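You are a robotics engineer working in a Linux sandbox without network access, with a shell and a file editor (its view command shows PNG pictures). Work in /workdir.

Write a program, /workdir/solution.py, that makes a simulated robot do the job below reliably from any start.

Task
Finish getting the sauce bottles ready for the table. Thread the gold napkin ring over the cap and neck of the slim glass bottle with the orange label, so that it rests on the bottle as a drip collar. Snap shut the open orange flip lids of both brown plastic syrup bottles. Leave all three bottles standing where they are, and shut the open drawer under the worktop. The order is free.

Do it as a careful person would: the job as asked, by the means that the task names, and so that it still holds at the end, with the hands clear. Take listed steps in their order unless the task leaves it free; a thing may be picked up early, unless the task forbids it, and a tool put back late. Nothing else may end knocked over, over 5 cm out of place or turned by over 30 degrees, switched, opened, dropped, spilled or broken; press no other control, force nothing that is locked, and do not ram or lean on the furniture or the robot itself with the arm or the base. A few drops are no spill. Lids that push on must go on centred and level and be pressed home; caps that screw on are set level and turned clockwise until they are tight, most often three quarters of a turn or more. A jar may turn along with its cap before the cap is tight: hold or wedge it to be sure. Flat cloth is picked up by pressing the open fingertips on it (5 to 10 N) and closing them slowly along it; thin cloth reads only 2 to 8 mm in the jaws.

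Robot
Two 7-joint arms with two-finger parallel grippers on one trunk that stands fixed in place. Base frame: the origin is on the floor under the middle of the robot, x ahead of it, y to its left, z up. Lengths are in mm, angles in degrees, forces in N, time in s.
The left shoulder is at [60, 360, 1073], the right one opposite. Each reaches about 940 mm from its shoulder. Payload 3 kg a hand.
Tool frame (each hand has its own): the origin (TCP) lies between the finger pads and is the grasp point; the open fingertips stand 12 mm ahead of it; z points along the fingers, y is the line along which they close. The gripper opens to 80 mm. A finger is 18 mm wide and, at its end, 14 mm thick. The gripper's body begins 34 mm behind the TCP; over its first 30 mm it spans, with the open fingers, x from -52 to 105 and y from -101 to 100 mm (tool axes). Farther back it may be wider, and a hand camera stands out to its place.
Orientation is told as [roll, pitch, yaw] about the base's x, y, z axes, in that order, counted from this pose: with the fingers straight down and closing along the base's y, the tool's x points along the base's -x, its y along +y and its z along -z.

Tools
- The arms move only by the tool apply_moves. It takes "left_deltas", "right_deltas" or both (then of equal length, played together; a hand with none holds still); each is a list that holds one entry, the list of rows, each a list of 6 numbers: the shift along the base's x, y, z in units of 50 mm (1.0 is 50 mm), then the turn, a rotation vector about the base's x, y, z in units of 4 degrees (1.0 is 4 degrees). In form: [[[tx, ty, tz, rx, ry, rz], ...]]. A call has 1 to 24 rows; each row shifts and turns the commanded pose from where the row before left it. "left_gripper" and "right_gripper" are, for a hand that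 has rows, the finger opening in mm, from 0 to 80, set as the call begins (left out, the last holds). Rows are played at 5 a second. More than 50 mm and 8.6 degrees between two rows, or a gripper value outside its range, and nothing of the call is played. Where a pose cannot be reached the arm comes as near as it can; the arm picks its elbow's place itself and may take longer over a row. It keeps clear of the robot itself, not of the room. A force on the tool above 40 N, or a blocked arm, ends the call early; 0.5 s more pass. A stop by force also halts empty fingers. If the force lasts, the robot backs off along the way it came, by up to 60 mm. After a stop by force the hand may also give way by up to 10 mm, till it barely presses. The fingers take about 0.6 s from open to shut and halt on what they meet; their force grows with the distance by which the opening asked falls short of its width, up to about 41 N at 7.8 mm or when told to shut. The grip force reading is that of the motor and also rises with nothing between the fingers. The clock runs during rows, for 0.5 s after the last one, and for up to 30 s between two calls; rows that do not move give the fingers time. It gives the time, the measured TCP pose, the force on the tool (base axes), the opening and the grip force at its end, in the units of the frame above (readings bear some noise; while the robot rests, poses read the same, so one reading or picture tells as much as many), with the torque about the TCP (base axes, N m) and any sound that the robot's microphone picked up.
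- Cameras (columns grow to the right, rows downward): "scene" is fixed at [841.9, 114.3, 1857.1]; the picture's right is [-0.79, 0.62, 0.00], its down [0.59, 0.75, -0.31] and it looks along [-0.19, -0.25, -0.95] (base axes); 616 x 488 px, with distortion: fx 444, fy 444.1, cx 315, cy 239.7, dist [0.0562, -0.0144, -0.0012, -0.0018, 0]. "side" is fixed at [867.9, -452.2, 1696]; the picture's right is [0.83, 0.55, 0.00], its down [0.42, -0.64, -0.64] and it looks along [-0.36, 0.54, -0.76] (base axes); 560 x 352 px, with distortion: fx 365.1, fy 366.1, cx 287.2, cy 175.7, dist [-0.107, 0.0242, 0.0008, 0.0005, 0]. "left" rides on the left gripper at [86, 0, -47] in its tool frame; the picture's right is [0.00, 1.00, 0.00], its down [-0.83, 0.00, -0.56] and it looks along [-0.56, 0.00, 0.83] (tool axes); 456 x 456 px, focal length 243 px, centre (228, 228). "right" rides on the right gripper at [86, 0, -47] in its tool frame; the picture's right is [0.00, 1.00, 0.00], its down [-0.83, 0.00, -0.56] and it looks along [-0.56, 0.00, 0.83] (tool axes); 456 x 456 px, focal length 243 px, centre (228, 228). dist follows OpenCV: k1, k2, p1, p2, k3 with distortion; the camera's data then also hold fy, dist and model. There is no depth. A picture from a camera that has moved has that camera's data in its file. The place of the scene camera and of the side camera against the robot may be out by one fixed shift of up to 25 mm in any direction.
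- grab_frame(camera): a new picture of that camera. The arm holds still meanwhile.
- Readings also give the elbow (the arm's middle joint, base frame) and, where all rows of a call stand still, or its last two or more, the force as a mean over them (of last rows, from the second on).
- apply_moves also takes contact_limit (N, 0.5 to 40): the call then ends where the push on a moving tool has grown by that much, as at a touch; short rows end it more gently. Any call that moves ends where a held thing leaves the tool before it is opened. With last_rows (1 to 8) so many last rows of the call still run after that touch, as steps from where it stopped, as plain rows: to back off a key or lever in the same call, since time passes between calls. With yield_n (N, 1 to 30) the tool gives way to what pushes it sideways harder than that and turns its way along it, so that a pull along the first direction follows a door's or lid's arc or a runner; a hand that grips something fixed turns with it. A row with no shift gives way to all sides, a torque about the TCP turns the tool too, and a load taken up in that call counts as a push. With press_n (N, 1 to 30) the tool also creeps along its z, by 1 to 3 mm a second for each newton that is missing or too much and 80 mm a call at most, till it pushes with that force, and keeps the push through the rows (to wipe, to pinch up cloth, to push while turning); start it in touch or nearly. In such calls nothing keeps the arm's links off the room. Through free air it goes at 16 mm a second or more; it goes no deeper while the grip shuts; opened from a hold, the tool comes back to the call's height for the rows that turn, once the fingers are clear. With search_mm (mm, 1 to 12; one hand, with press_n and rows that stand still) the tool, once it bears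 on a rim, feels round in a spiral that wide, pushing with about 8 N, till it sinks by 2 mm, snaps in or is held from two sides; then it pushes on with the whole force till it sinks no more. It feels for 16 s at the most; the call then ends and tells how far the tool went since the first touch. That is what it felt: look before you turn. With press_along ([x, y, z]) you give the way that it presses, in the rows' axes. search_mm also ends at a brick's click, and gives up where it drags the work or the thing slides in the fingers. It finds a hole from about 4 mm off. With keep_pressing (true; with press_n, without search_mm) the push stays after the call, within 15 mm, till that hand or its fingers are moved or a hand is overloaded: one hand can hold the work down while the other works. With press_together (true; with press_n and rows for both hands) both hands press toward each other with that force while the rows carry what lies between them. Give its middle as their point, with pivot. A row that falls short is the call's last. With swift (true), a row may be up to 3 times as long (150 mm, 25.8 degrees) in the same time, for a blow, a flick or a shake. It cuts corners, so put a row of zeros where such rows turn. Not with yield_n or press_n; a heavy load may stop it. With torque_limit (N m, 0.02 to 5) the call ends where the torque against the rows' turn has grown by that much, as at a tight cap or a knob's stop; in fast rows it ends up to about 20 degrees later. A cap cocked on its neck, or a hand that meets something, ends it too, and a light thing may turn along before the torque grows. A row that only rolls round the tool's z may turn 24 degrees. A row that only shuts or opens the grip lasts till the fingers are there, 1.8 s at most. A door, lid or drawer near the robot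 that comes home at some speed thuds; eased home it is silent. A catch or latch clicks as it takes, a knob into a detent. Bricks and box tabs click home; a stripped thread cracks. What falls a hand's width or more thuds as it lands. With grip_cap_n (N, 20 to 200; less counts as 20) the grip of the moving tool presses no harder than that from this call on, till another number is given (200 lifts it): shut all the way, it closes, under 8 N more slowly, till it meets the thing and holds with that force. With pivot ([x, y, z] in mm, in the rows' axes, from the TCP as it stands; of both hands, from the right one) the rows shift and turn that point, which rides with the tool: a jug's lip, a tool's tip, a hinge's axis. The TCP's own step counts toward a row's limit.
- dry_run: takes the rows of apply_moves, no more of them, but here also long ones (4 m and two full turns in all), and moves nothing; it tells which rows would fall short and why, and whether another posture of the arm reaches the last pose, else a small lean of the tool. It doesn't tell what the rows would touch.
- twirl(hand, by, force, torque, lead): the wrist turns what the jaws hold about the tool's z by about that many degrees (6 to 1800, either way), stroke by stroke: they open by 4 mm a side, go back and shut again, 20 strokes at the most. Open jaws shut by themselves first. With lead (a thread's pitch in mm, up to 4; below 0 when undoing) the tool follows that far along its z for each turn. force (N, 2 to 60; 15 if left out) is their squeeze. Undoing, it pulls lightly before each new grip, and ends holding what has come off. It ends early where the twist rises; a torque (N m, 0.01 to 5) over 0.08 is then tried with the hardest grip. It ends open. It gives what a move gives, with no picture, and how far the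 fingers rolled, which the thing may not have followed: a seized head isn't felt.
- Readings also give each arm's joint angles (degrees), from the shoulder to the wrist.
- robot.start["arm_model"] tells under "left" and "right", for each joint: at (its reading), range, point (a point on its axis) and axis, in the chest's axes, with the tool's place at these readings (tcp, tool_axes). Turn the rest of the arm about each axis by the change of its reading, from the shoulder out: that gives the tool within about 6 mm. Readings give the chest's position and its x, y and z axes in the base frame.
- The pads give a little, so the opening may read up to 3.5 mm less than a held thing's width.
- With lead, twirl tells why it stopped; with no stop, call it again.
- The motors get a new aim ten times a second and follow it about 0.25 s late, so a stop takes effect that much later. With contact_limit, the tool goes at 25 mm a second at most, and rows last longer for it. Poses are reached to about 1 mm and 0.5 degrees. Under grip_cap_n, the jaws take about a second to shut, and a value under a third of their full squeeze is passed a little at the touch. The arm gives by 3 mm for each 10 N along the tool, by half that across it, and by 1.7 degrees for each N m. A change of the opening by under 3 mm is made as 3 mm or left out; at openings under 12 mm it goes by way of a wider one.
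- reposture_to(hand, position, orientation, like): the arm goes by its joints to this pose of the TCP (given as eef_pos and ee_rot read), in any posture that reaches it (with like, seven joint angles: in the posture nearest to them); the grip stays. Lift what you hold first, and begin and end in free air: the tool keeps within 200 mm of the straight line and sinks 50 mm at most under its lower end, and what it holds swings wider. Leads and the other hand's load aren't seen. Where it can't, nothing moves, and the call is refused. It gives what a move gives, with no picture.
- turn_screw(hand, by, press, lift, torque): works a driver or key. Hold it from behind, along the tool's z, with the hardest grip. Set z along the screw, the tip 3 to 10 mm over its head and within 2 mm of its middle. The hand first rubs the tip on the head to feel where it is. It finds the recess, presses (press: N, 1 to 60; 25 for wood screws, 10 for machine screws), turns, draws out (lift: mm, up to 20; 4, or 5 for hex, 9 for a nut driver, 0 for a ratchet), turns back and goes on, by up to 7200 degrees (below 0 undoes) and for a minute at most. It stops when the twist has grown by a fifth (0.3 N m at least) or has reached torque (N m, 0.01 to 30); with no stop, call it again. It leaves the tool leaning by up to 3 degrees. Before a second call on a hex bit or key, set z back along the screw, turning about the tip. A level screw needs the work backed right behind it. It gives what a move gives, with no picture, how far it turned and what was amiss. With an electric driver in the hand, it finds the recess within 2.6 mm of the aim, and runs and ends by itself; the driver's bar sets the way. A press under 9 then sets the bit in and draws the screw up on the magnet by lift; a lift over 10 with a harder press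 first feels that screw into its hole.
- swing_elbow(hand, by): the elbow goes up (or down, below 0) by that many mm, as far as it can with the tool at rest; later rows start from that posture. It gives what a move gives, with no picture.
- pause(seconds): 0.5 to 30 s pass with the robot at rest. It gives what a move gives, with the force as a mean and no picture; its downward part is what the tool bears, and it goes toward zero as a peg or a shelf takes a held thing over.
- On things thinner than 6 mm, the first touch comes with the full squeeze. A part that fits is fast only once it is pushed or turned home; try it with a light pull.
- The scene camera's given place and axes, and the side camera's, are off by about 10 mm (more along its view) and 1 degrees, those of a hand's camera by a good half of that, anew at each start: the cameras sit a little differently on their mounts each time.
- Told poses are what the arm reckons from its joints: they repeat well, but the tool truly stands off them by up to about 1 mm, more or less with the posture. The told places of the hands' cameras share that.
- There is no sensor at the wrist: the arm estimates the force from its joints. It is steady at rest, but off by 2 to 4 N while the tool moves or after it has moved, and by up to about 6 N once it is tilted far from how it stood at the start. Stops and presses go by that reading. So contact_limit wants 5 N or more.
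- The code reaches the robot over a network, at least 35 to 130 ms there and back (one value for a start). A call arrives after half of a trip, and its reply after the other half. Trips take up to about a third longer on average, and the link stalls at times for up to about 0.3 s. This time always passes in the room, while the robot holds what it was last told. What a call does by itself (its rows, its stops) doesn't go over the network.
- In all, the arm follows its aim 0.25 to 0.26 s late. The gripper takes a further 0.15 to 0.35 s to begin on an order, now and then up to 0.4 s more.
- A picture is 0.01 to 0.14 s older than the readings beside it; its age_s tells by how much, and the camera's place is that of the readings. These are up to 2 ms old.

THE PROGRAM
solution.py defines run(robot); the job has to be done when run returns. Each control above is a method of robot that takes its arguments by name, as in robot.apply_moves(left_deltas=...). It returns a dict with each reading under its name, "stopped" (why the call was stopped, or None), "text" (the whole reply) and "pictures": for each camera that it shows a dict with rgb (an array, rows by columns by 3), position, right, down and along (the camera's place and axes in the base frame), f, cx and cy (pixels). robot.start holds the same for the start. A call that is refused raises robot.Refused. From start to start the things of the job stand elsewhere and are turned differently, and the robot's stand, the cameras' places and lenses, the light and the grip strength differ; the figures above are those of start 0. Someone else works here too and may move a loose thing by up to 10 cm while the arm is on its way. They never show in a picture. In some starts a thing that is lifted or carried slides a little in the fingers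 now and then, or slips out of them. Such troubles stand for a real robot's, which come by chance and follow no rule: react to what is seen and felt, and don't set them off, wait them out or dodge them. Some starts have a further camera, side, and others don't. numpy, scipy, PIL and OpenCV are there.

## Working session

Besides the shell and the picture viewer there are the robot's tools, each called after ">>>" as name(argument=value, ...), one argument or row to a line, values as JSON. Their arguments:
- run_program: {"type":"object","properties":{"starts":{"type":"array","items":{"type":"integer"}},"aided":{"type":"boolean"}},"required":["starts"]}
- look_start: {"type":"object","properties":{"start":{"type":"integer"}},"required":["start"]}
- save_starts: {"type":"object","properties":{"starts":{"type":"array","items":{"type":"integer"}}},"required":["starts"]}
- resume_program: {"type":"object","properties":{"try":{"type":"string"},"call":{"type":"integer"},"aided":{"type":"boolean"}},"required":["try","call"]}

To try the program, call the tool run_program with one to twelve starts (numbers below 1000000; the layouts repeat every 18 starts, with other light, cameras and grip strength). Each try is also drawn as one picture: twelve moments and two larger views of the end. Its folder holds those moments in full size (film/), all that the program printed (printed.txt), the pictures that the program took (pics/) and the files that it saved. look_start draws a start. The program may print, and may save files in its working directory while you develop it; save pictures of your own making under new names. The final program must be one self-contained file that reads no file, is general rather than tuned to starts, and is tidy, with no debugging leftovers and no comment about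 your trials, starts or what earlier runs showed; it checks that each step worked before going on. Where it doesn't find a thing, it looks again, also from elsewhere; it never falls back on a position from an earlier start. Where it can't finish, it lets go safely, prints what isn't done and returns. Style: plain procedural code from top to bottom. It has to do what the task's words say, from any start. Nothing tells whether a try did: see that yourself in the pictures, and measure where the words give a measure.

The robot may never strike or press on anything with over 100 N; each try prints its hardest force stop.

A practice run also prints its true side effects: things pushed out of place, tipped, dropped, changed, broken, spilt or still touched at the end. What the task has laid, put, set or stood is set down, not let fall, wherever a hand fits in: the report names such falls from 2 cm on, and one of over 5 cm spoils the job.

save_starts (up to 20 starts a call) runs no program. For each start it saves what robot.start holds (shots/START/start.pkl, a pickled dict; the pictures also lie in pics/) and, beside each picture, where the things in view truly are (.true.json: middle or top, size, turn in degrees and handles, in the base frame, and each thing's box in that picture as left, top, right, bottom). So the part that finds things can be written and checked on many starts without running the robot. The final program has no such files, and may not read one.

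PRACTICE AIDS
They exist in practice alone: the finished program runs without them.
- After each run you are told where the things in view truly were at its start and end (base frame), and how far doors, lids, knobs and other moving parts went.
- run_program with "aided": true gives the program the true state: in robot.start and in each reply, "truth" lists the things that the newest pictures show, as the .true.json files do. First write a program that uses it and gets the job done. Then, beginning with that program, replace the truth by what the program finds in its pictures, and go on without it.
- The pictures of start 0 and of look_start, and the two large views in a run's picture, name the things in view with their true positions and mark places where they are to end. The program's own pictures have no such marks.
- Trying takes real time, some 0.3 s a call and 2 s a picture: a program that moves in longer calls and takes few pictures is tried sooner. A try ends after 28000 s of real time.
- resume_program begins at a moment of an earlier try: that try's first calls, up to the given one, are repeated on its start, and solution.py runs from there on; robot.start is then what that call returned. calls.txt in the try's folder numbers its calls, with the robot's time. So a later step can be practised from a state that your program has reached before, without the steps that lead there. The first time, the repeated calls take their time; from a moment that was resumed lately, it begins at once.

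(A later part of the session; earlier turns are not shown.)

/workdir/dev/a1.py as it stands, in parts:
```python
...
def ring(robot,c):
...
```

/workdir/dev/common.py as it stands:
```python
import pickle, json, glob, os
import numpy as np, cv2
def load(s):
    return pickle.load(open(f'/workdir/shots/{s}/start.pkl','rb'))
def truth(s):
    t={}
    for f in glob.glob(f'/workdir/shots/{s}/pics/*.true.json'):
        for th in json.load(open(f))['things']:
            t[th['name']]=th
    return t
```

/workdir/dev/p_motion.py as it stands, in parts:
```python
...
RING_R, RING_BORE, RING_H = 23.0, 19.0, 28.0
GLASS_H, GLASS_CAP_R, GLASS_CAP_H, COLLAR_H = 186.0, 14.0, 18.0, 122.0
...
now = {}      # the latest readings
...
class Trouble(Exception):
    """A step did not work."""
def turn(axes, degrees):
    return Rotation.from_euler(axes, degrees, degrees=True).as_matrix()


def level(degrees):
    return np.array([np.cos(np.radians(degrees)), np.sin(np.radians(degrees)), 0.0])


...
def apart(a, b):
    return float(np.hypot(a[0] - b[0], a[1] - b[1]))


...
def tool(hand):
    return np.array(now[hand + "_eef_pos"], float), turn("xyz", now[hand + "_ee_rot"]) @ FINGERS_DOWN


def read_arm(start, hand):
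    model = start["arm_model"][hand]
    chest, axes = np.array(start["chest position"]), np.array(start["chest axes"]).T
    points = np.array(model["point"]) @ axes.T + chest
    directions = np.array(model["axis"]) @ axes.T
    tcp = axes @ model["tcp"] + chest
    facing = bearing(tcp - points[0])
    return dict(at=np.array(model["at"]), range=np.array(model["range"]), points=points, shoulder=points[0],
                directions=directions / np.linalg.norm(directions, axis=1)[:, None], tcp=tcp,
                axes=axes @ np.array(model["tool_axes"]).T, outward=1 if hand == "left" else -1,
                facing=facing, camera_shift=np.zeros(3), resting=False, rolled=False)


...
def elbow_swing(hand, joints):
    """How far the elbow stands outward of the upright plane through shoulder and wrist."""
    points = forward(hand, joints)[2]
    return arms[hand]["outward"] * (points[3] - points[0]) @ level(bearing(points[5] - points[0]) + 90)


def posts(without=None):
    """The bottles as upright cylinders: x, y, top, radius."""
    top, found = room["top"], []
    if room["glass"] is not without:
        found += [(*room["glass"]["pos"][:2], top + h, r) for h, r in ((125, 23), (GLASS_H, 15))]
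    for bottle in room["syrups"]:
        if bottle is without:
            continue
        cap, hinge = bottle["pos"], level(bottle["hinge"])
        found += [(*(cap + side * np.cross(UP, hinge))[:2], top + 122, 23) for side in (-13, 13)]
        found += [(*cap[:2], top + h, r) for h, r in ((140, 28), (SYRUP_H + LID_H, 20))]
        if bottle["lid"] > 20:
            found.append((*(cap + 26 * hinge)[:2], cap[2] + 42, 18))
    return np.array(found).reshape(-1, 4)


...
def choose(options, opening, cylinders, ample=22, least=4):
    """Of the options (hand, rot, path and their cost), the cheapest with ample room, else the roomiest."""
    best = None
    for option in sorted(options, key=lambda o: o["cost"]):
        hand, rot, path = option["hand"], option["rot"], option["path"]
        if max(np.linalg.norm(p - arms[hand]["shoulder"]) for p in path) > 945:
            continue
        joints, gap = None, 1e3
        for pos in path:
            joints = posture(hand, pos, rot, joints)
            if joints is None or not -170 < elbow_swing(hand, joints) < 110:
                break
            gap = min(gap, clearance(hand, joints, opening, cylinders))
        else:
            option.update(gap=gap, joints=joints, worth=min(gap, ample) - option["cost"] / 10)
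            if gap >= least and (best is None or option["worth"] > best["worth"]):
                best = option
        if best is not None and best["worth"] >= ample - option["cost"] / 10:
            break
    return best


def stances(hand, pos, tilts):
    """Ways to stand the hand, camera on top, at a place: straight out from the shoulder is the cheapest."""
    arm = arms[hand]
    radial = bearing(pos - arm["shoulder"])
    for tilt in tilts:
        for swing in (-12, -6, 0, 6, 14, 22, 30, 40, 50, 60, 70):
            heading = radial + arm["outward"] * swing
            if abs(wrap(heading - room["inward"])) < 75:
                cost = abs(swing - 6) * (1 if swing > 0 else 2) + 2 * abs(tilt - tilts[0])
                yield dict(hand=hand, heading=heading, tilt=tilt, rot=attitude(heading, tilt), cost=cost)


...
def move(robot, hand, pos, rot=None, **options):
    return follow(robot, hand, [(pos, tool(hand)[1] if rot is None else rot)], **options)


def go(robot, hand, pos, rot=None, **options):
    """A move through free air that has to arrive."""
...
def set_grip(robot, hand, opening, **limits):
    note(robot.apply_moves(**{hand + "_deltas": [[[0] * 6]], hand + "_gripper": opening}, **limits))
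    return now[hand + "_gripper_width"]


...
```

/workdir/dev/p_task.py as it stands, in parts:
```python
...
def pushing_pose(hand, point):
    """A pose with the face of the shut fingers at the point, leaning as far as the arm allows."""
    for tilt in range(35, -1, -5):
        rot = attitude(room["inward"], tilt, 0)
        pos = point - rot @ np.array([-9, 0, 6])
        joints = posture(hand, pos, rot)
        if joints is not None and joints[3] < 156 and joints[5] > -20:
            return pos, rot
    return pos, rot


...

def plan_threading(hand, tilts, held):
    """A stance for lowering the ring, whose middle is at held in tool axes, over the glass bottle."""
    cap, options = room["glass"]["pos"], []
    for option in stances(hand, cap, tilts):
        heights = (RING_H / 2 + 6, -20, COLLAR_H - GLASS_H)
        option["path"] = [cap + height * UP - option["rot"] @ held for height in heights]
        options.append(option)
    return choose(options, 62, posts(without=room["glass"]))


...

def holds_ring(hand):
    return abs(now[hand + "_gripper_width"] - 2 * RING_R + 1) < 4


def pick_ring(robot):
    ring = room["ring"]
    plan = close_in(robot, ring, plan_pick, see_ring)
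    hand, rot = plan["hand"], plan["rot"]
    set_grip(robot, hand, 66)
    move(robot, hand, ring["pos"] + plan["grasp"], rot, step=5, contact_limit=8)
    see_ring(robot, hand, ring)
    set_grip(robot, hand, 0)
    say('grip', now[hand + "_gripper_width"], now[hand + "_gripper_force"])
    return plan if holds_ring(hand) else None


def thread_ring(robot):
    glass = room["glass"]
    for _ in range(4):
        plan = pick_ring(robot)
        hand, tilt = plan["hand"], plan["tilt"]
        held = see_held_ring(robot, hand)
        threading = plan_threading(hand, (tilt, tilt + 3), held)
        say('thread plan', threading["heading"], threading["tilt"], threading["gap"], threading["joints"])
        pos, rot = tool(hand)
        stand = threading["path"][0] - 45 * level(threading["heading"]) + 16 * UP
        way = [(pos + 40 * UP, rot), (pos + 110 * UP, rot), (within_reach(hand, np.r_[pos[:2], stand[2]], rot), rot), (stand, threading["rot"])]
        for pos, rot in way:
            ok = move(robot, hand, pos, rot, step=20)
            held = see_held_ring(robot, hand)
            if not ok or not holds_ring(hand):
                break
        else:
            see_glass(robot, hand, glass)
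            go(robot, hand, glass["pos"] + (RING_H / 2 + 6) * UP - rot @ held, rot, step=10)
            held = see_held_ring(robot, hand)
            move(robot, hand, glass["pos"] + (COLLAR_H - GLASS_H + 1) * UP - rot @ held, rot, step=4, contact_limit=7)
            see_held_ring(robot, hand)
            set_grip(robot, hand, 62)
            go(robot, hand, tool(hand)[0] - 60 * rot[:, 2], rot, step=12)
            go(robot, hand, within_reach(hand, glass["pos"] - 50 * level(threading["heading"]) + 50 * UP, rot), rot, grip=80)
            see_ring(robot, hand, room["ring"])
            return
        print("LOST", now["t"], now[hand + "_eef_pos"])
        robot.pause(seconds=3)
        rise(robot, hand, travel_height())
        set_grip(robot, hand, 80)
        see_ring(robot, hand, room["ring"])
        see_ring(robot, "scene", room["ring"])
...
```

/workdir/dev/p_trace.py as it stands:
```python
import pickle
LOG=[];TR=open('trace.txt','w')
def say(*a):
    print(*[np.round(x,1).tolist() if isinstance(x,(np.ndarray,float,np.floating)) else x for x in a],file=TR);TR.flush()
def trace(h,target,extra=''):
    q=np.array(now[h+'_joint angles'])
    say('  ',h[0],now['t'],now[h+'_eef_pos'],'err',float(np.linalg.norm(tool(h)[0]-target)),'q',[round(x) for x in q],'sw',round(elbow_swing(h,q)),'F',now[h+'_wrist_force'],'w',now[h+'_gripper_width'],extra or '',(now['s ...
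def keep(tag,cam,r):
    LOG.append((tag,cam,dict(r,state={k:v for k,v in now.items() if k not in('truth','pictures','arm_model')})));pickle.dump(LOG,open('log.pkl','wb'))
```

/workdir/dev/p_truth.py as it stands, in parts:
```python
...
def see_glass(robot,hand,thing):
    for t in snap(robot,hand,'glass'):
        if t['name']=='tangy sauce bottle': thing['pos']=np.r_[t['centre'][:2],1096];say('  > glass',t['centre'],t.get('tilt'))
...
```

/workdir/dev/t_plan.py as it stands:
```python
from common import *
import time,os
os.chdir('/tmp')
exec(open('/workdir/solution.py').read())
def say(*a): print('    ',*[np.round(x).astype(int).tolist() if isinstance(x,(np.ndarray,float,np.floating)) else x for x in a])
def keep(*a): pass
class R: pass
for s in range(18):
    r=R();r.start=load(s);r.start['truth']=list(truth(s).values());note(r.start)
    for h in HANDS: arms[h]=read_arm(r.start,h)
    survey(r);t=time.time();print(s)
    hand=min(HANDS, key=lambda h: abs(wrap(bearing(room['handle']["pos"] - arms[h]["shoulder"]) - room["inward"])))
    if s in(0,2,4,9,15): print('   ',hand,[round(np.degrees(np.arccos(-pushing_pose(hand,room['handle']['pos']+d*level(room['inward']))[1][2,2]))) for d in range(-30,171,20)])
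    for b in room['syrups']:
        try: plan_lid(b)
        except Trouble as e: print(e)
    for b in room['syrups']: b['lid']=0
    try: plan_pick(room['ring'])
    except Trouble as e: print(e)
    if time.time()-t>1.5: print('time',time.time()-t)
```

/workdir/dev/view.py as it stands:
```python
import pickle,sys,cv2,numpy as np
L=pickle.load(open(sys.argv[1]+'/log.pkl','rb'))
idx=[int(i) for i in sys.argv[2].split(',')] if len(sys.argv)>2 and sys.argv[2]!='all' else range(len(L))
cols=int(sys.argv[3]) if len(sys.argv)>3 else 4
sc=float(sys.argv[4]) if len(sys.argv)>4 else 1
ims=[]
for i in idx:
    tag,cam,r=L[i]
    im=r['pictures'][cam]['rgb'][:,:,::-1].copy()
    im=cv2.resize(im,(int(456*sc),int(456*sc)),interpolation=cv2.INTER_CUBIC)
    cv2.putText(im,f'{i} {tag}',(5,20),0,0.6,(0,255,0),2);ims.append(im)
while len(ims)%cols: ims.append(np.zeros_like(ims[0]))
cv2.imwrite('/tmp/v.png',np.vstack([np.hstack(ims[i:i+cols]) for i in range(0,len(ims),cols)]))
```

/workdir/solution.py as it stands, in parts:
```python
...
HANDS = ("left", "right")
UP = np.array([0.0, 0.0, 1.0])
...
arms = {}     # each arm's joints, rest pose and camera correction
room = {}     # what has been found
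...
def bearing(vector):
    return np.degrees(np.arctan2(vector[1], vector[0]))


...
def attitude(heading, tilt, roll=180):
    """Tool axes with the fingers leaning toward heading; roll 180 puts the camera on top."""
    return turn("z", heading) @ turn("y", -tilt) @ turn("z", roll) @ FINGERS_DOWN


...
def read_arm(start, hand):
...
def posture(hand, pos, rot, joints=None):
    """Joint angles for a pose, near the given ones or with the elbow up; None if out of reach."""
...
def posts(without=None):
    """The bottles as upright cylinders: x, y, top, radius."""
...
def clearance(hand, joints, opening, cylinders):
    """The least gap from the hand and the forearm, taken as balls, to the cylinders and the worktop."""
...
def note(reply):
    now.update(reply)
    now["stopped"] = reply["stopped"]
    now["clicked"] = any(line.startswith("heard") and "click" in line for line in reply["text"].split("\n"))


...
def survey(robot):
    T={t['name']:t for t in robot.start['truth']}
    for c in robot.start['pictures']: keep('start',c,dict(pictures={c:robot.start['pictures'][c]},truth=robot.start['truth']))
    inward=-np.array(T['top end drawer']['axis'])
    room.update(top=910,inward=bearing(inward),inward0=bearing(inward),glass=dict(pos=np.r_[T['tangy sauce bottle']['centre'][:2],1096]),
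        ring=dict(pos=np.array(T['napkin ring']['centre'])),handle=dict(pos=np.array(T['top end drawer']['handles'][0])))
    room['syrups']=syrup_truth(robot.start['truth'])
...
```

```bash
cd /workdir/dev; cat > t_tab.py <<'EOF'
from common import *
import time,os,sys
os.chdir('/tmp')
exec(open('/workdir/solution.py').read())
def keep(*a): pass
class R: pass
def setup(s):
    r=R();r.start=load(s);r.start['truth']=list(truth(s).values());note(r.start)
    for h in HANDS: arms[h]=read_arm(r.start,h)
    survey(r)
    for b in room['syrups']: b['lid']=0
if __name__=='__main__':
  for s,hand in((8,'right'),(3,'right')):
    setup(s);g=room['glass']['pos'];print(s,g,[b['pos'] for b in room['syrups']],room['ring']['pos'])
    sw=range(-40,51,6);rad=bearing(g-arms[hand]['shoulder']);print('  sw',*['%5d'%x for x in sw])
    for tilt in(25,30,35,40,45,50,55,58,61):
        line=[]
        for x in sw:
            Rr=attitude(rad+arms[hand]['outward']*x,tilt);held=-attitude(0,tilt).T@np.array([-8,0,8])
            q=posture(hand,g+20*UP-Rr@held,Rr)
            q=None if q is None else posture(hand,g-64*UP-Rr@held,Rr,q)
            line.append('    .' if q is None else '%5d'%clearance(hand,q,62,posts(without=room['glass'])))
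        print('%4d'%tilt,*line)
EOF
python3 t_tab.py
```

```text
8 [ 913.  -82. 1096.] [array([ 820.,  235., 1076.]), array([ 830., -145., 1076.])] [719. -53. 924.]
  sw   -40   -34   -28   -22   -16   -10    -4     2     8    14    20    26    32    38    44    50
  25     .     .     .     .     .     .     .     .     .     .     .     .     .     .     .     .
  30     .     .     .     .     .     .     .     .     .     .     .     .     .     .     .     .
  35     .     .     .     .     .     .   -11    -4     .     .     .     .     .     .     .     .
  40     .     .     .   -22   -22   -19   -13    -5    -8    -9    -9   -16     .     .     .     .
  45     .     .   -21   -25   -25   -21   -14   -12   -14   -14   -14   -19   -26     .     .     .
  50     .   -19   -22   -27   -27   -22   -19   -19   -20   -20   -20   -23   -26   -26     .     .
  55     .   -26   -24   -27   -27   -24   -26   -26   -26   -26   -26   -26   -26   -26   -26     .
  58     .     .   -28   -29   -29   -29   -30   -30   -30   -30   -30   -30   -30   -26   -26     .
  61     .     .   -31   -32   -32   -31   -32   -32   -32   -32   -32   -32   -31   -26   -26     .
3 [ 939.  -20. 1096.] [array([ 820.,  235., 1076.]), array([ 830., -145., 1076.])] [712.  14. 924.]
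  sw   -40   -34   -28   -22   -16   -10    -4     2     8    14    20    26    32    38    44    50
  25     .     .     .     .     .     .     .     .     .     .     .     .     .     .     .     .
  30     .     .     .     .     .     .     .     .     .     .     .     .     .     .     .     .
  35     .     .     .     .     .     .     .     .     .     .     .     .     .     .     .     .
  40     .     .     .     .     .     .     .     .     .     .     .     .     .     .     .     .
  45     .     .     .     .     .     .     .     .     .     .     .     .     .     .     .     .
  50     .     .     .     .     .     .     .     .     .     .     .     .     .     .     .     .
  55     .     .     .     .     .     .     .     .     .     .     .     .     .     .     .     .
  58     .     .     .     .     .    -4    -8    -8    -5     .     .     .     .     .     .     .
  61     .     .     .     .   -14   -10   -15   -15   -11    -2     .     .     .     .     .     .
```

```bash
cd /workdir/dev; cat > t_tab2.py <<'EOF'
exec(open('t_tab.py').read().split("if __name__")[0])
for s,hand in((2,'left'),(5,'left'),(11,'left'),(13,'left')):
    setup(s);c=room['ring']['pos'];rad=bearing(c-arms[hand]['shoulder']);print(s,c,room['glass']['pos'],[b['pos'].round() for b in room['syrups']],round(rad),round(apart(c,arms[hand]['shoulder'])))
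    sw=range(-30,81,10);print('  sw',*['%13d'%x for x in sw])
    for tilt in(30,35,40,45,50):
        line=[]
        for x in sw:
            Rr=attitude(rad+arms[hand]['outward']*x,tilt);p=c+8*UP-5*level(rad+x);q=None;gap=1e3
            for z in(190,90,0):
                q=posture(hand,p+z*UP,Rr,q)
                if q is None: break
                gap=min(gap,clearance(hand,q,66,posts()))
            if q is None: line.append('%13s'%'.');continue
            m=min((q-arms[hand]['range'][:,0]).min(),(arms[hand]['range'][:,1]-q).min())
            line.append('%4d/%2d/%-5d'%(gap,m,elbow_swing(hand,q)))
        print('%4d'%tilt,*line)
EOF
python3 t_tab2.py
```

```text
2 [459. 572. 924.] [ 660.  556. 1096.] [array([ 414.,  746., 1076.]), array([ 690.,  484., 1076.])] 28 452
  sw           -30           -20           -10             0            10            20            30            40            50            60            70            80
  30   30/ 4/116     39/ 4/76      52/ 4/40      63/ 9/0       76/10/-40     90/17/-27    102/18/-13     97/19/-7      86/21/-3      74/23/-1      63/26/0       56/29/0    
  35   30/ 4/129     41/ 4/90      53/ 8/40      65/ 7/0       79/ 8/-48     94/16/-127   107/20/-18    101/20/-9      88/21/-5      76/23/-2      64/26/0       55/30/0    
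  40   30/ 4/139     43/ 4/103     55/ 7/28      68/ 5/0       68/ 6/-64     79/ 8/-184   112/21/-21    103/20/-10     90/21/-5      78/24/-2      65/27/0       54/30/0    
  45   30/ 4/148     45/ 4/115               .             .             .   48/ 4/-190   112/21/-23    106/20/-12     91/21/-6      79/24/-2      66/27/0       53/31/0    
  50   31/ 4/154               .             .             .             .             .  112/20/-24    108/19/-12     93/21/-6      80/24/-1      67/28/0       53/32/0    
5 [571. 651. 924.] [ 482.  449. 1096.] [array([ 449.,  710., 1076.]), array([ 725.,  449., 1076.])] 30 588
  sw           -30           -20           -10             0            10            20            30            40            50            60            70            80
  30  -11/ 4/108    -19/ 9/70     -20/ 6/28     -16/29/0      -13/34/-10     -4/40/-7       7/41/-5      11/43/-6      -7/45/-6     -24/48/-6     -32/51/-6     -25/55/-6   
  35  -22/ 4/121    -28/ 4/81     -25/18/41     -19/23/0      -14/30/-21     -2/40/-6       9/42/-5      15/43/-5       0/45/-6     -23/48/-7     -37/51/-7     -30/55/-7   
  40  -33/ 4/134    -36/ 4/95     -28/ 4/63     -22/15/0      -13/34/-1       0/42/-1       2/43/-2       0/44/-4       4/45/-6     -23/48/-6     -42/52/-7     -34/56/-7   
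  45  -36/ 4/146    -36/ 4/108    -28/ 5/77     -24/ 7/0      -12/34/19       0/45/4      -15/43/0      -19/43/-3      -1/45/-5     -25/48/-7     -47/52/-7     -36/57/-8   
  50  -36/ 4/156    -36/ 4/120               .             .  -11/24/34       0/39/7      -28/43/0      -34/43/-2      -9/45/-5     -28/48/-7     -53/52/-8     -36/57/-8   
11 [384. 670. 924.] [ 511.  639. 1096.] [array([ 449.,  710., 1076.]), array([ 725.,  449., 1076.])] 44 449
  sw           -30           -20           -10             0            10            20            30            40            50            60            70            80
  30  -20/ 4/116    -23/ 4/76     -23/ 4/40     -21/ 9/0      -15/10/-40     -8/16/-32     -1/18/-15      5/19/-8      -7/20/-4     -15/23/-2     -14/25/0      -23/28/0    
  35  -14/ 4/129    -16/ 4/91     -16/ 7/41     -14/ 7/0      -10/ 7/-48     -5/14/-123     0/19/-21      5/19/-10     -5/21/-5     -16/23/-2     -19/26/0      -26/29/0    
  40   -5/ 4/140     -7/ 4/103     -7/ 6/27      -5/ 5/0       -3/ 6/-62      0/ 8/-180     3/20/-24      6/20/-12     -3/21/-6     -16/23/-2     -23/26/0      -31/30/0    
  45    2/ 4/148      2/ 4/115               .             .             .    5/ 4/-189     8/20/-27      6/19/-13     -1/21/-6     -16/23/-2     -26/27/0      -32/31/0    
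  50   11/ 4/154               .             .             .             .             .   13/19/-27      6/19/-13     -1/20/-6     -15/23/-2     -28/27/0      -31/32/0    
13 [559. 464. 924.] [ 660.  547. 1096.] [array([ 449.,  710., 1076.]), array([ 725.,  449., 1076.])] 12 510
  sw           -30           -20           -10             0            10            20            30            40            50            60            70            80
  30   58/ 4/112     60/ 4/72      54/ 4/36      48/19/0       44/27/1       42/28/1       41/28/0       43/29/0       46/31/0       48/33/0       37/36/-1      25/39/-1   
  35   62/ 4/125     64/ 4/87      59/ 8/51      55/18/0       52/33/10      50/30/5       50/29/1       51/30/0       53/31/0       51/34/0       38/37/0       27/40/-1   
  40   66/ 4/137     69/ 4/101     65/ 7/67      62/ 9/0       60/10/-101    59/32/8       59/30/2       60/30/1       61/31/0       54/34/0       40/37/0       29/41/-1   
  45   66/ 4/147     70/ 4/113               .             .             .   68/32/9       68/30/2       69/30/1       69/31/1       56/34/0       42/37/0       30/42/-1   
  50   52/ 4/156               .             .             .             .   78/30/7       77/29/2       78/29/1       74/31/1       58/34/0       43/38/0       30/42/-1   
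```

```bash
cd /workdir/dev; python3 - <<'EOF'
s=open('p_motion.py').read()
s=s.replace('''            if joints is None or not -170 < elbow_swing(hand, joints) < 110:
                break
            gap = min(gap, clearance(hand, joints, opening, cylinders))
''','''            if joints is None or cramped(hand, joints):
                break
            gap = min(gap, clearance(hand, joints, opening, cylinders))
''')
s=s.replace('''def posts(without''','''def cramped(hand, joints):
    """True near a joint's end or with the elbow far out of line, where the arm may not follow a plan."""
    limits = arms[hand]["range"]
    margin = min((joints - limits[:, 0]).min(), (limits[:, 1] - joints).min())
    return margin < 10 or abs(elbow_swing(hand, joints)) > 60


def posts(without''')
s=s.replace("for swing in (-12, -6, 0, 6, 14, 22, 30, 40, 50, 60, 70):","for swing in range(-15, 71, 5):")
s=s.replace("cost = abs(swing - 6) * (1 if swing > 0 else 2) + 2 * abs(tilt - tilts[0])","cost = abs(swing - 5) * (1 if swing > 0 else 2) + 2 * abs(tilt - tilts[0])")
open('p_motion.py','w').write(s)
s=open('p_task.py').read()
a=s.index('def plan_threading');b=s.index('def holds_ring')
s=s[:a]+'''def plan_threading(hand, tilt, held):
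    """A stance for lowering the ring, whose middle is at held in tool axes, over the glass bottle."""
    cap, options = room["glass"]["pos"], []
    for stance in stances(hand, cap, (tilt, tilt + 3, tilt + 5)):
        to_ring = stance["rot"] @ held
        if 56 * np.sin(np.radians(stance["tilt"])) + to_ring @ level(stance["heading"]) < GLASS_CAP_R + 28:
            continue    # the palm would not pass the cap
        for short in (1, 8, 15):
            path = [cap + height * UP - to_ring for height in (RING_H / 2 + 6, COLLAR_H - GLASS_H + short)]
            options.append(dict(stance, path=path, short=short, cost=stance["cost"] + 4 * short))
    return choose(options, 60, posts(without=room["glass"]))


def plan_pick(ring):
    options = []
    for hand in HANDS:
        for tilt, ahead, above in ((45, 4, 7), (50, 3, 8), (40, 6, 8), (36, 6, 8), (55, 6, 8), (58, 8, 8)):
            grasp = np.array([-ahead, 0, above])
            threading = plan_threading(hand, tilt, -attitude(0, tilt).T @ grasp)
            for option in stances(hand, ring["pos"], (tilt,)) if threading else ():
                option["grasp"] = turn("z", option["heading"]) @ grasp
                option["path"] = [ring["pos"] + option["grasp"] + height * UP for height in (190, 90, 0)]
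                option["cost"] += 2 * abs(tilt - 45) + 10 * (22 - threading["worth"])
                option["cost"] += max(0, apart(room["glass"]["pos"], arms[hand]["shoulder"]) - 850) / 2
                option["th"] = threading
                options.append(option)
    plan = choose(options, 62, posts())
    if plan is None:
        raise Trouble("no hand can get at the ring and the bottle")
    plan["views"] = [(plan["grasp"] + height * UP, 80) for height in (240, 110, 40)]
    say('pick plan', plan["hand"], plan["heading"], plan["tilt"], plan["gap"], plan["joints"], 'th', *[plan["th"][k] for k in ("heading","tilt","short","gap")])
    return plan


'''+s[b:]
s=s.replace("plan_threading(hand, (tilt, tilt + 3), held)","plan_threading(hand, tilt, held)").replace("set_grip(robot, hand, 66)","set_grip(robot, hand, 62)")
s=s.replace('(COLLAR_H - GLASS_H + 1) * UP','(COLLAR_H - GLASS_H + threading["short"]) * UP')
s=s.replace('''            set_grip(robot, hand, 62)
            go(robot, hand, tool(hand)[0] - 60 * rot[:, 2], rot, step=12)
''','''            see_glass(robot, hand, dict(glass))
            set_grip(robot, hand, 60)
            go(robot, hand, threading["path"][0], rot, step=12)
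''')
s=s.replace("for tilt in range(35, -1, -5):","for tilt in range(36, -1, -3):").replace("joints[3] < 156 and joints[5] > -20","joints[3] < 158 and joints[5] > -24")
open('p_task.py','w').write(s)
EOF
cat p_motion.py p_trace.py p_truth.py p_task.py > ../solution.py; python3 t_plan.py | grep -v "lid plan" | paste -s | sed 's/\t\([0-9]\+\)\t/\n\1 /g'; python3 t_plan.py | grep -c "lid plan"
```

```text
0	    right [0, 6, 15, 24, 27, 27, 30, 30, 30, 33, 33]	     pick plan left -4 45 32 [26, 31, -22, 120, -22, -15, -149] th -22 45 1 91
1      pick plan right 22 45 50 [32, 44, -8, 93, -9, -2, -164] th 28 48 1 25
2     right [36, 36, 36, 36, 36, 36, 36, 36, 36, 36, 36]	no hand can get at the ring and the bottle
3      pick plan right -5 55 75 [54, 37, -27, 99, -81, 19, -63] th 16 58 15 6
4     right [0, 3, 9, 18, 24, 27, 27, 30, 30, 33, 33]	     pick plan left -32 45 49 [43, 42, -9, 98, -10, -4, -163] th -6 45 1 26
5      pick plan left 65 36 16 [-26, 12, -5, 131, -72, 19, -80] th 42 41 1 178
6      pick plan left -9 55 10 [9, 41, 0, 106, 0, -22, -180] th -28 55 1 90
7      pick plan left -29 45 49 [41, 40, -9, 101, -11, -5, -162] th -22 45 15 13
8 no hand can get at the ring and the bottle
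9     right [15, 24, 27, 27, 27, 30, 30, 33, 33, 36, 36]	     pick plan right 21 45 48 [34, 38, -11, 106, -12, -8, -160] th 14 45 1 37
10      pick plan right 39 45 34 [46, 62, -4, 60, -6, 13, -168] th 22 45 1 38
11      pick plan left 79 58 13 [-61, -8, 26, 157, -115, 37, -31] th 57 58 1 23
12      pick plan left -13 45 46 [30, 34, -15, 114, -16, -12, -155] th -21 45 1 92
13      pick plan left 32 45 68 [-51, 3, 36, 142, -122, 16, -46] th 22 45 1 30
14      pick plan left -39 45 51 [48, 49, -6, 84, -8, 2, -166] th -20 45 1 87
15     right [36, 36, 24, 27, 30, 33, 33, 36, 36, 36, 36]	     pick plan right 41 45 40 [49, 62, -4, 59, -6, 14, -168] th 30 45 1 99
16      pick plan right 31 45 39 [41, 46, -7, 90, -8, 0, -165] th 17 45 1 24
17      pick plan left -24 45 30 [43, 32, -18, 117, -19, -14, -152] th -30 45 1 135
36
```

```bash
cd /workdir/dev; cat > t_tab3.py <<'EOF'
exec(open('t_tab.py').read().split("if __name__")[0])
for s,hand in((2,'left'),(8,'right'),(7,'left')):
    setup(s);g=room['glass']['pos'];print(s,g,[b['pos'].round() for b in room['syrups']],room['ring']['pos'])
    sw=range(-40,81,8);rad=bearing(g-arms[hand]['shoulder']);print('  sw',*['%6d'%x for x in sw])
    for short in(15,28):
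      for tilt in(20,25,30,35,40,45,50,55):
        line=[]
        for x in sw:
            Rr=attitude(rad+arms[hand]['outward']*x,tilt);held=-attitude(0,tilt).T@np.array([-6,0,8])
            q=posture(hand,g+20*UP-Rr@held,Rr)
            q=None if q is None else posture(hand,g+(short-64)*UP-Rr@held,Rr,q)
            line.append('     .' if q is None else '%5d'%clearance(hand,q,60,posts(without=room['glass']))+' *'[bool(cramped(hand,q))])
        print('%4d'%tilt,*line)
      print()
EOF
python3 t_tab3.py | head -38
```

```text
2 [ 660.  556. 1096.] [array([ 414.,  746., 1076.]), array([ 690.,  484., 1076.])] [459. 572. 924.]
  sw    -40    -32    -24    -16     -8      0      8     16     24     32     40     48     56     64     72     80
  20    21*    16*    12*     7*     4      0     -3     -3     -3     -3     -3     -1      1      5      1      0 
  25    21*    16*    12*     7*     4      0     -4     -5     -5     -5     -5     -4     -2      1     -3     -6 
  30    21*    16*    11*     7      4      1     -5     -7     -7     -7     -7     -7     -6     -2     -8    -11 
  35    21*    16*    11*     7*     4*     1     -5     -9    -10    -10    -10    -10     -9     -6    -13    -17 
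  40    21*    16*    11*     7*     4*     1     -4    -11    -13    -13    -13    -13    -13    -10    -16    -23 
  45    20*    16*    11*     7*     3*     1     -3    -12    -16    -16    -16    -16    -16    -15    -16    -26 
  50    20*    15*    11*     7*     3*     1     -1    -11    -18    -19    -19    -20    -20    -19    -19    -26 
  55    20*    15*    11*     7*     3*     1      0     -9    -19    -23    -23    -23    -23    -23    -23    -25 

  20    25*    20*    16*    12*    10      5      1      0     -1      0      4      8     12     16     13     12 
  25    24*    20*    16*    12*    10      5      1     -1     -1      0      2      7      9     11      8      6 
  30    24*    20*    16*    12     10      6      2     -1     -2     -1      1      5      6      7      2      1 
  35    24*    20*    16*    12*    10*     7      2     -1     -2     -2      0      2      3      3     -2     -4 
  40    24*    20*    16*    12*    10*     8      3      0     -3     -3     -1      0      0      0     -7    -10 
  45    24*    20*    16*    12*    10*     8      3     -1     -3     -3     -3     -3     -3     -3    -12    -17 
  50    24*    20*    16*    12*    10*     8      4     -2     -6     -6     -6     -7     -7     -6    -14    -23 
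  55    24*    20*    16*    12*    10*     9      4     -3     -9    -10    -10    -10    -10    -10    -14    -25 

8 [ 913.  -82. 1096.] [array([ 820.,  235., 1076.]), array([ 830., -145., 1076.])] [719. -53. 924.]
  sw    -40    -32    -24    -16     -8      0      8     16     24     32     40     48     56     64     72     80
  20      .      .      .      .      .      .      .      .      .      .      .      .      .      .      .      .
  25      .      .      .      .      .      .      .      .      .      .      .      .      .      .      .      .
  30      .      .      .      .      .      .      .      .      .      .      .      .      .      .      .      .
  35      .      .      .      .      .      .      .      .      .      .      .      .      .      .      .      .
  40      .      .   -19*   -19*   -15     -7      2      0     -6       .      .      .      .      .      .      .
  45      .      .   -22*   -23*   -17     -8      0     -3    -11    -16       .      .      .      .      .      .
  50      .   -17*   -24*   -25*   -19     -9     -5     -7    -16    -20    -20       .      .      .      .      .
  55      .   -18*   -25*   -26*   -20*   -11    -11    -11    -20    -23    -23       .      .      .      .      .

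  20      .      .      .      .      .      .      .      .      .      .      .      .      .      .      .      .
  25      .      .      .      .      .      .      .      .      .      .      .      .      .      .      .      .
  30      .      .      .      .      .      .      .      .      .      .      .      .      .      .      .      .
  35      .      .      .      .      .      .      .      .      .      .      .      .      .      .      .      .
  40      .      .    -9*    -9*    -7     -1      6      9      3       .      .      .      .      .      .      .
  45      .      .   -16*   -16*   -13     -6      3      4      0     -3       .      .      .      .      .      .
  50      .   -16*   -22*   -23*   -18     -9      1      0     -5     -7     -6       .      .      .      .      .
```

```bash
cd /workdir/dev; cat > e9.py <<'EOF'
def run(robot):
    note(robot.start)
    for h in HANDS: arms[h]=read_arm(robot.start,h)
    keep('start','right',dict(pictures={'right':robot.start['pictures']['right']}))
    P=np.array([480,110,1290.])
    move(robot,'left',P,attitude(0,0,0),grip=60)
    R=attitude(90,56,0)
    for zc in(1335,):
        move(robot,'right',np.array([480,-190,zc])-R@np.array([86,0,-47]),R)
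        for yaw,tilt in((0,0),(45,0),(90,0),(-45,0),(-90,0)):
            move(robot,'left',P,attitude(yaw,tilt,0));keep('%d %d'%(yaw,tilt),'right',robot.grab_frame(camera='right'))
        for yaw,tilt in((-90,45),(-90,85),(0,0)):
            move(robot,'left',P+[0,0,45*(tilt>0)],attitude(yaw,tilt,0),grip=60*(tilt>0));keep('%d %d'%(yaw,tilt),'right',robot.grab_frame(camera='right'))
EOF
cat p_motion.py p_trace.py e9.py > ../solution.py
```

```text
(no output)
```

>>> run_program(
  starts=[0],
)

```text
start 0: the program ran to its end; ended at 27 s after 18 calls; force stops 0; side effects: none; picture: runs/011_start0/film.png
truly, at the start (base frame, mm): napkin ring middle [751.0, 254.0, 924.0], turned 160.0 degrees; tangy sauce bottle middle [708.0, 27.0, 1001.0], turned 57.0 degrees; top end drawer middle [703.0, -258.0, 796.0], slid to 140.0 (shut 0.0, open 420.0); maple flavour bottle flip lid middle [820.0, 156.0, 1094.0], turned to 110.0 degrees (shut 0.0, open 150.0); second maple flavour bottle flip lid middle [830.0, -224.0, 1094.0], turned to 110.0 degrees (shut 0.0, open 150.0); lid middle [708.0, 27.0, 1087.0], turned 57.0 degrees; maple flavour bottle middle [820.0, 185.0, 993.0], turned 180.0 degrees
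truly, at the end (base frame, mm): napkin ring middle [751.0, 254.0, 924.0], turned 160.0 degrees; tangy sauce bottle middle [708.0, 27.0, 1001.0], turned 57.0 degrees; top end drawer middle [703.0, -258.0, 796.0], slid to 140.0 (shut 0.0, open 420.0); maple flavour bottle flip lid middle [820.0, 156.0, 1094.0], turned to 110.0 degrees (shut 0.0, open 150.0); second maple flavour bottle flip lid middle [830.0, -224.0, 1094.0], turned to 110.0 degrees (shut 0.0, open 150.0); lid middle [708.0, 27.0, 1087.0], turned 57.0 degrees
truly, parts that move: top end drawer slides from 0 (shut) to 420 (open) mm: 140 at the start, 140 to 140 on the way, 140 at the end; maple flavour bottle flip lid turns from 0 (shut) to 150 (open) degrees: 110 at the start, 110 to 110 on the way, 110 at the end; second maple flavour bottle flip lid turns from 0 (shut) to 150 (open) degrees: 110 at the start, 110 to 110 on the way, 110 at the end
```

```bash
cd /workdir; d=$(ls -d runs/*_start0 | tail -1); echo $d; cut -c1-90 $d/trace.txt; python3 dev/view.py $d 1,2,3,4,5,6,7,8 4 0.9
```

```text
runs/011_start0
   l 1.6 [479.9, 110.5, 1289.4] err 0.8 q [14, -12, 14, 99, 3, 92, 28] sw -15 F [1.1, 0.8,
   r 5.7 [480.0, -104.1, 1381.2] err 1.7 q [32, -23, -14, 111, 49, 75, -78] sw 34 F [0.0, 
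   l 6.5 [479.8, 109.1, 1289.8] err 0.9 q [14, -11, 14, 99, 3, 92, 28] sw -15 F [1.3, 0.7,
   l 8.7 [480.4, 110.0, 1289.5] err 0.6 q [10, -12, 18, 99, 3, 92, 73] sw -18 F [0.9, 0.9,
   l 10.9 [480.7, 110.7, 1290.6] err 1.2 q [6, -12, 21, 99, 4, 92, 117] sw -22 F [0.7, 1.2
   l 16.1 [480.6, 110.4, 1290.7] err 1.0 q [18, -11, 11, 98, 2, 93, -16] sw -11 F [-0.5, 0
   l 18.3 [479.8, 109.8, 1290.0] err 0.3 q [21, -11, 8, 99, 2, 92, -60] sw -9 F [0.2, 0.5,
   l 20.6 [479.3, 109.9, 1335.0] err 0.7 q [23, -22, -5, 113, 42, 77, -78] sw 13 F [0.3, 0
   l 22.7 [480.5, 109.8, 1334.7] err 0.6 q [29, -25, -17, 129, 82, 74, -104] sw 46 F [-1.4
   l 27.3 [480.2, 110.6, 1291.3] err 1.4 q [-4, -13, 30, 98, 6, 93, 26] sw -33 F [2.0, -0.
```

View /tmp/v.png

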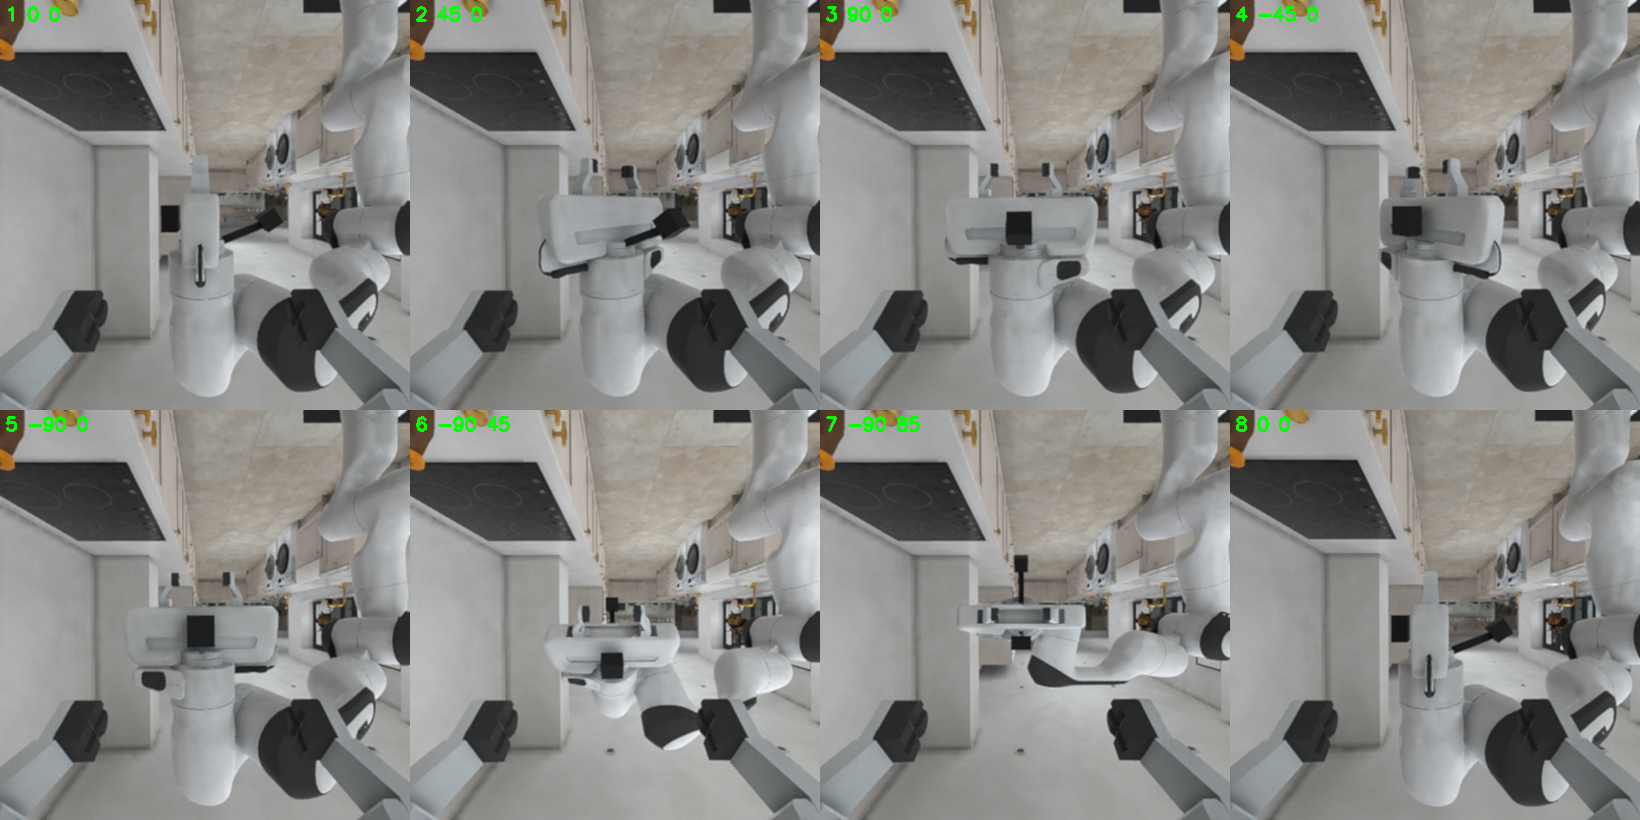

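```bash
cd /workdir/dev; cat > t_hand.py <<'EOF'
import pickle,itertools
exec(open('p_motion.py').read())
L=pickle.load(open('../runs/011_start0/log.pkl','rb'))
def proj(p,P):
    d=P-np.array(p['position']);z=d@p['along'];return np.c_[p['cx']+p['f']*(d@p['right'])/z,p['cy']+p['f']*(d@p['down'])/z]
def warp(i,f,xs,zs,k=2.4):
    r=L[i][2];now.update(r['state']);pos,R=tool('left');p=r['pictures']['right']
    A,B=np.meshgrid(np.arange(xs[0],xs[1],1/k),np.arange(zs[0],zs[1],1/k))
    uv=proj(p,f(A.ravel(),B.ravel())@R.T+pos).astype(np.float32)
    im=cv2.remap(p['rgb'][:,:,::-1],uv[:,0].reshape(A.shape),uv[:,1].reshape(A.shape),cv2.INTER_CUBIC)
    im=np.ascontiguousarray(np.clip((im-60.)*1.6,0,255).astype(np.uint8))
    for a in range(-120,121,20):
        x=int((a-xs[0])*k);im[::6,max(min(x,im.shape[1]-1),0)]=(0,0,255);cv2.putText(im,str(a),(x-12,12),0,0.4,(0,0,255),1)
    for b in range(-200,21,20):
        y=int((b-zs[0])*k);im[max(min(y,im.shape[0]-1),0),::6]=(0,0,255);cv2.putText(im,str(b),(0,y),0,0.4,(0,0,255),1)
    return im
ims=[warp(1,lambda a,b:np.c_[a,0*a-10,b],(-80,125),(-200,25)),warp(5,lambda a,b:np.c_[0*a-16,a,b],(-125,125),(-200,25)),warp(7,lambda a,b:np.c_[b+90,a,0*a-45],(-125,125),(-200,25))]
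cv2.imwrite('/tmp/v.png',np.hstack(ims))
EOF
python3 t_hand.py
```

```text
(no output)
```

View /tmp/v.png

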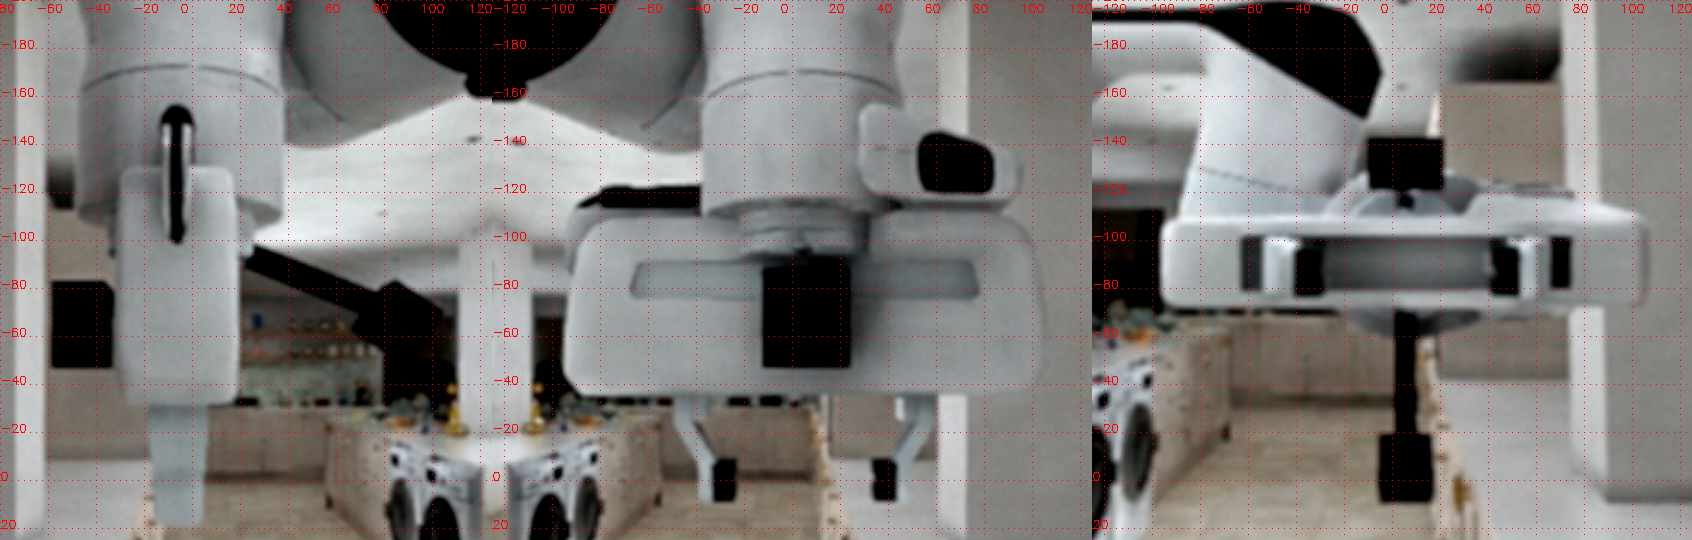

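```bash
cd /workdir/dev; cat > e10.py <<'EOF'
def run(robot):
    note(robot.start)
    for h in HANDS: arms[h]=read_arm(robot.start,h)
    for target,head,z,d in(((830,-195),0,1030,230),((830,-195),0,1085,170),((708,27),35,1030,220),((830,-195),50,1040,220)):
        R=attitude(head,56,0);cam=np.r_[target,z]-d*level(head)
        move(robot,'right',np.r_[(cam-R@np.array([86,0,-47]))[:2],1200],R)
        move(robot,'right',cam-R@np.array([86,0,-47]),R,contact_limit=10,step=25);keep('%d'%head,'right',robot.grab_frame(camera='right'))
        move(robot,'right',np.r_[tool('right')[0][:2],1200])
EOF
cat p_motion.py p_trace.py e10.py > ../solution.py
cat > t_bot.py <<'EOF'
import pickle,glob
exec(open('p_motion.py').read())
L=pickle.load(open(sorted(glob.glob('../runs/*_start0'))[-1]+'/log.pkl','rb'))
def proj(p,P):
    d=P-np.array(p['position']);z=d@p['along'];return np.c_[p['cx']+p['f']*(d@p['right'])/z,p['cy']+p['f']*(d@p['down'])/z]
def warp(i,c,head,xs=(-55,55),zs=(-10,220),k=3.6):
    p=L[i][2]['pictures']['right']
    A,B=np.meshgrid(np.arange(xs[0],xs[1],1/k),np.arange(zs[1],zs[0],-1/k))
    uv=proj(p,np.r_[c,910]+A.reshape(-1,1)*level(head-90)+B.reshape(-1,1)*UP).astype(np.float32)
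    im=cv2.remap(np.ascontiguousarray(p['rgb'][:,:,::-1]),uv[:,0].reshape(A.shape),uv[:,1].reshape(A.shape),cv2.INTER_CUBIC)
    for a in range(-40,41,20):
        x=int((a-xs[0])*k);im[::6,x]=(255,0,0);cv2.putText(im,str(a),(x-12,12),0,0.4,(255,0,0),1)
    for b in range(0,211,20):
        y=int((zs[1]-b)*k);im[y,::6]=(255,0,0);cv2.putText(im,str(b),(0,y),0,0.4,(255,0,0),1)
    return im
cv2.imwrite('/tmp/v.png',np.hstack([warp(0,(830,-195),0),warp(1,(830,-195),0),warp(2,(708,27),35),warp(3,(830,-195),50)]))
EOF
```

```text
(no output)
```

>>> run_program(
  starts=[0],
)

```text
start 0: the program ran to its end; ended at 33 s after 16 calls; force stops 0; side effects: none; picture: runs/012_start0/film.png
truly, at the start (base frame, mm): napkin ring middle [751.0, 254.0, 924.0], turned 160.0 degrees; tangy sauce bottle middle [708.0, 27.0, 1001.0], turned 57.0 degrees; top end drawer middle [703.0, -258.0, 796.0], slid to 140.0 (shut 0.0, open 420.0); maple flavour bottle flip lid middle [820.0, 156.0, 1094.0], turned to 110.0 degrees (shut 0.0, open 150.0); second maple flavour bottle flip lid middle [830.0, -224.0, 1094.0], turned to 110.0 degrees (shut 0.0, open 150.0); lid middle [708.0, 27.0, 1087.0], turned 57.0 degrees; maple flavour bottle middle [820.0, 185.0, 993.0], turned 180.0 degrees
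truly, at the end (base frame, mm): napkin ring middle [751.0, 254.0, 924.0], turned 160.0 degrees; tangy sauce bottle middle [708.0, 27.0, 1001.0], turned 57.0 degrees; top end drawer middle [703.0, -258.0, 796.0], slid to 140.0 (shut 0.0, open 420.0); maple flavour bottle flip lid middle [820.0, 156.0, 1094.0], turned to 110.0 degrees (shut 0.0, open 150.0); second maple flavour bottle flip lid middle [830.0, -224.0, 1094.0], turned to 110.0 degrees (shut 0.0, open 150.0); maple flavour bottle middle [830.0, -195.0, 993.0], turned 180.0 degrees; blender speed dial middle [953.0, -370.0, 985.0], turned to 0.0 degrees (shut 0.0, open 120.0); lid middle [708.0, 27.0, 1087.0], turned 57.0 degrees; blender jug middle [1065.0, -397.0, 1190.0], turned -90.0 degrees; blender lid middle [1065.0, -370.0, 1339.0], turned -90.0 degrees; maple flavour bottle middle [820.0, 185.0, 993.0], turned 180.0 degrees; blender base middle [1065.0, -370.0, 994.0], turned -90.0 degrees; coaster middle [617.0, -357.0, 806.0], turned -85.0 degrees; coaster middle [615.0, -236.0, 806.0], turned -90.0 degrees; coaster middle [615.0, -236.0, 799.0], turned -90.0 degrees; coaster middle [615.0, -236.0, 792.0], turned -90.0 degrees
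truly, parts that move: top end drawer slides from 0 (shut) to 420 (open) mm: 140 at the start, 140 to 140 on the way, 140 at the end; maple flavour bottle flip lid turns from 0 (shut) to 150 (open) degrees: 110 at the start, 110 to 110 on the way, 110 at the end; second maple flavour bottle flip lid turns from 0 (shut) to 150 (open) degrees: 110 at the start, 110 to 110 on the way, 110 at the end; blender speed dial turns from 0 (shut) to 120 (open) degrees: 0 at the start, 0 to 0 on the way, 0 at the end
```

```bash
cd /workdir/dev; python3 t_bot.py
```

```text
(no output)
```

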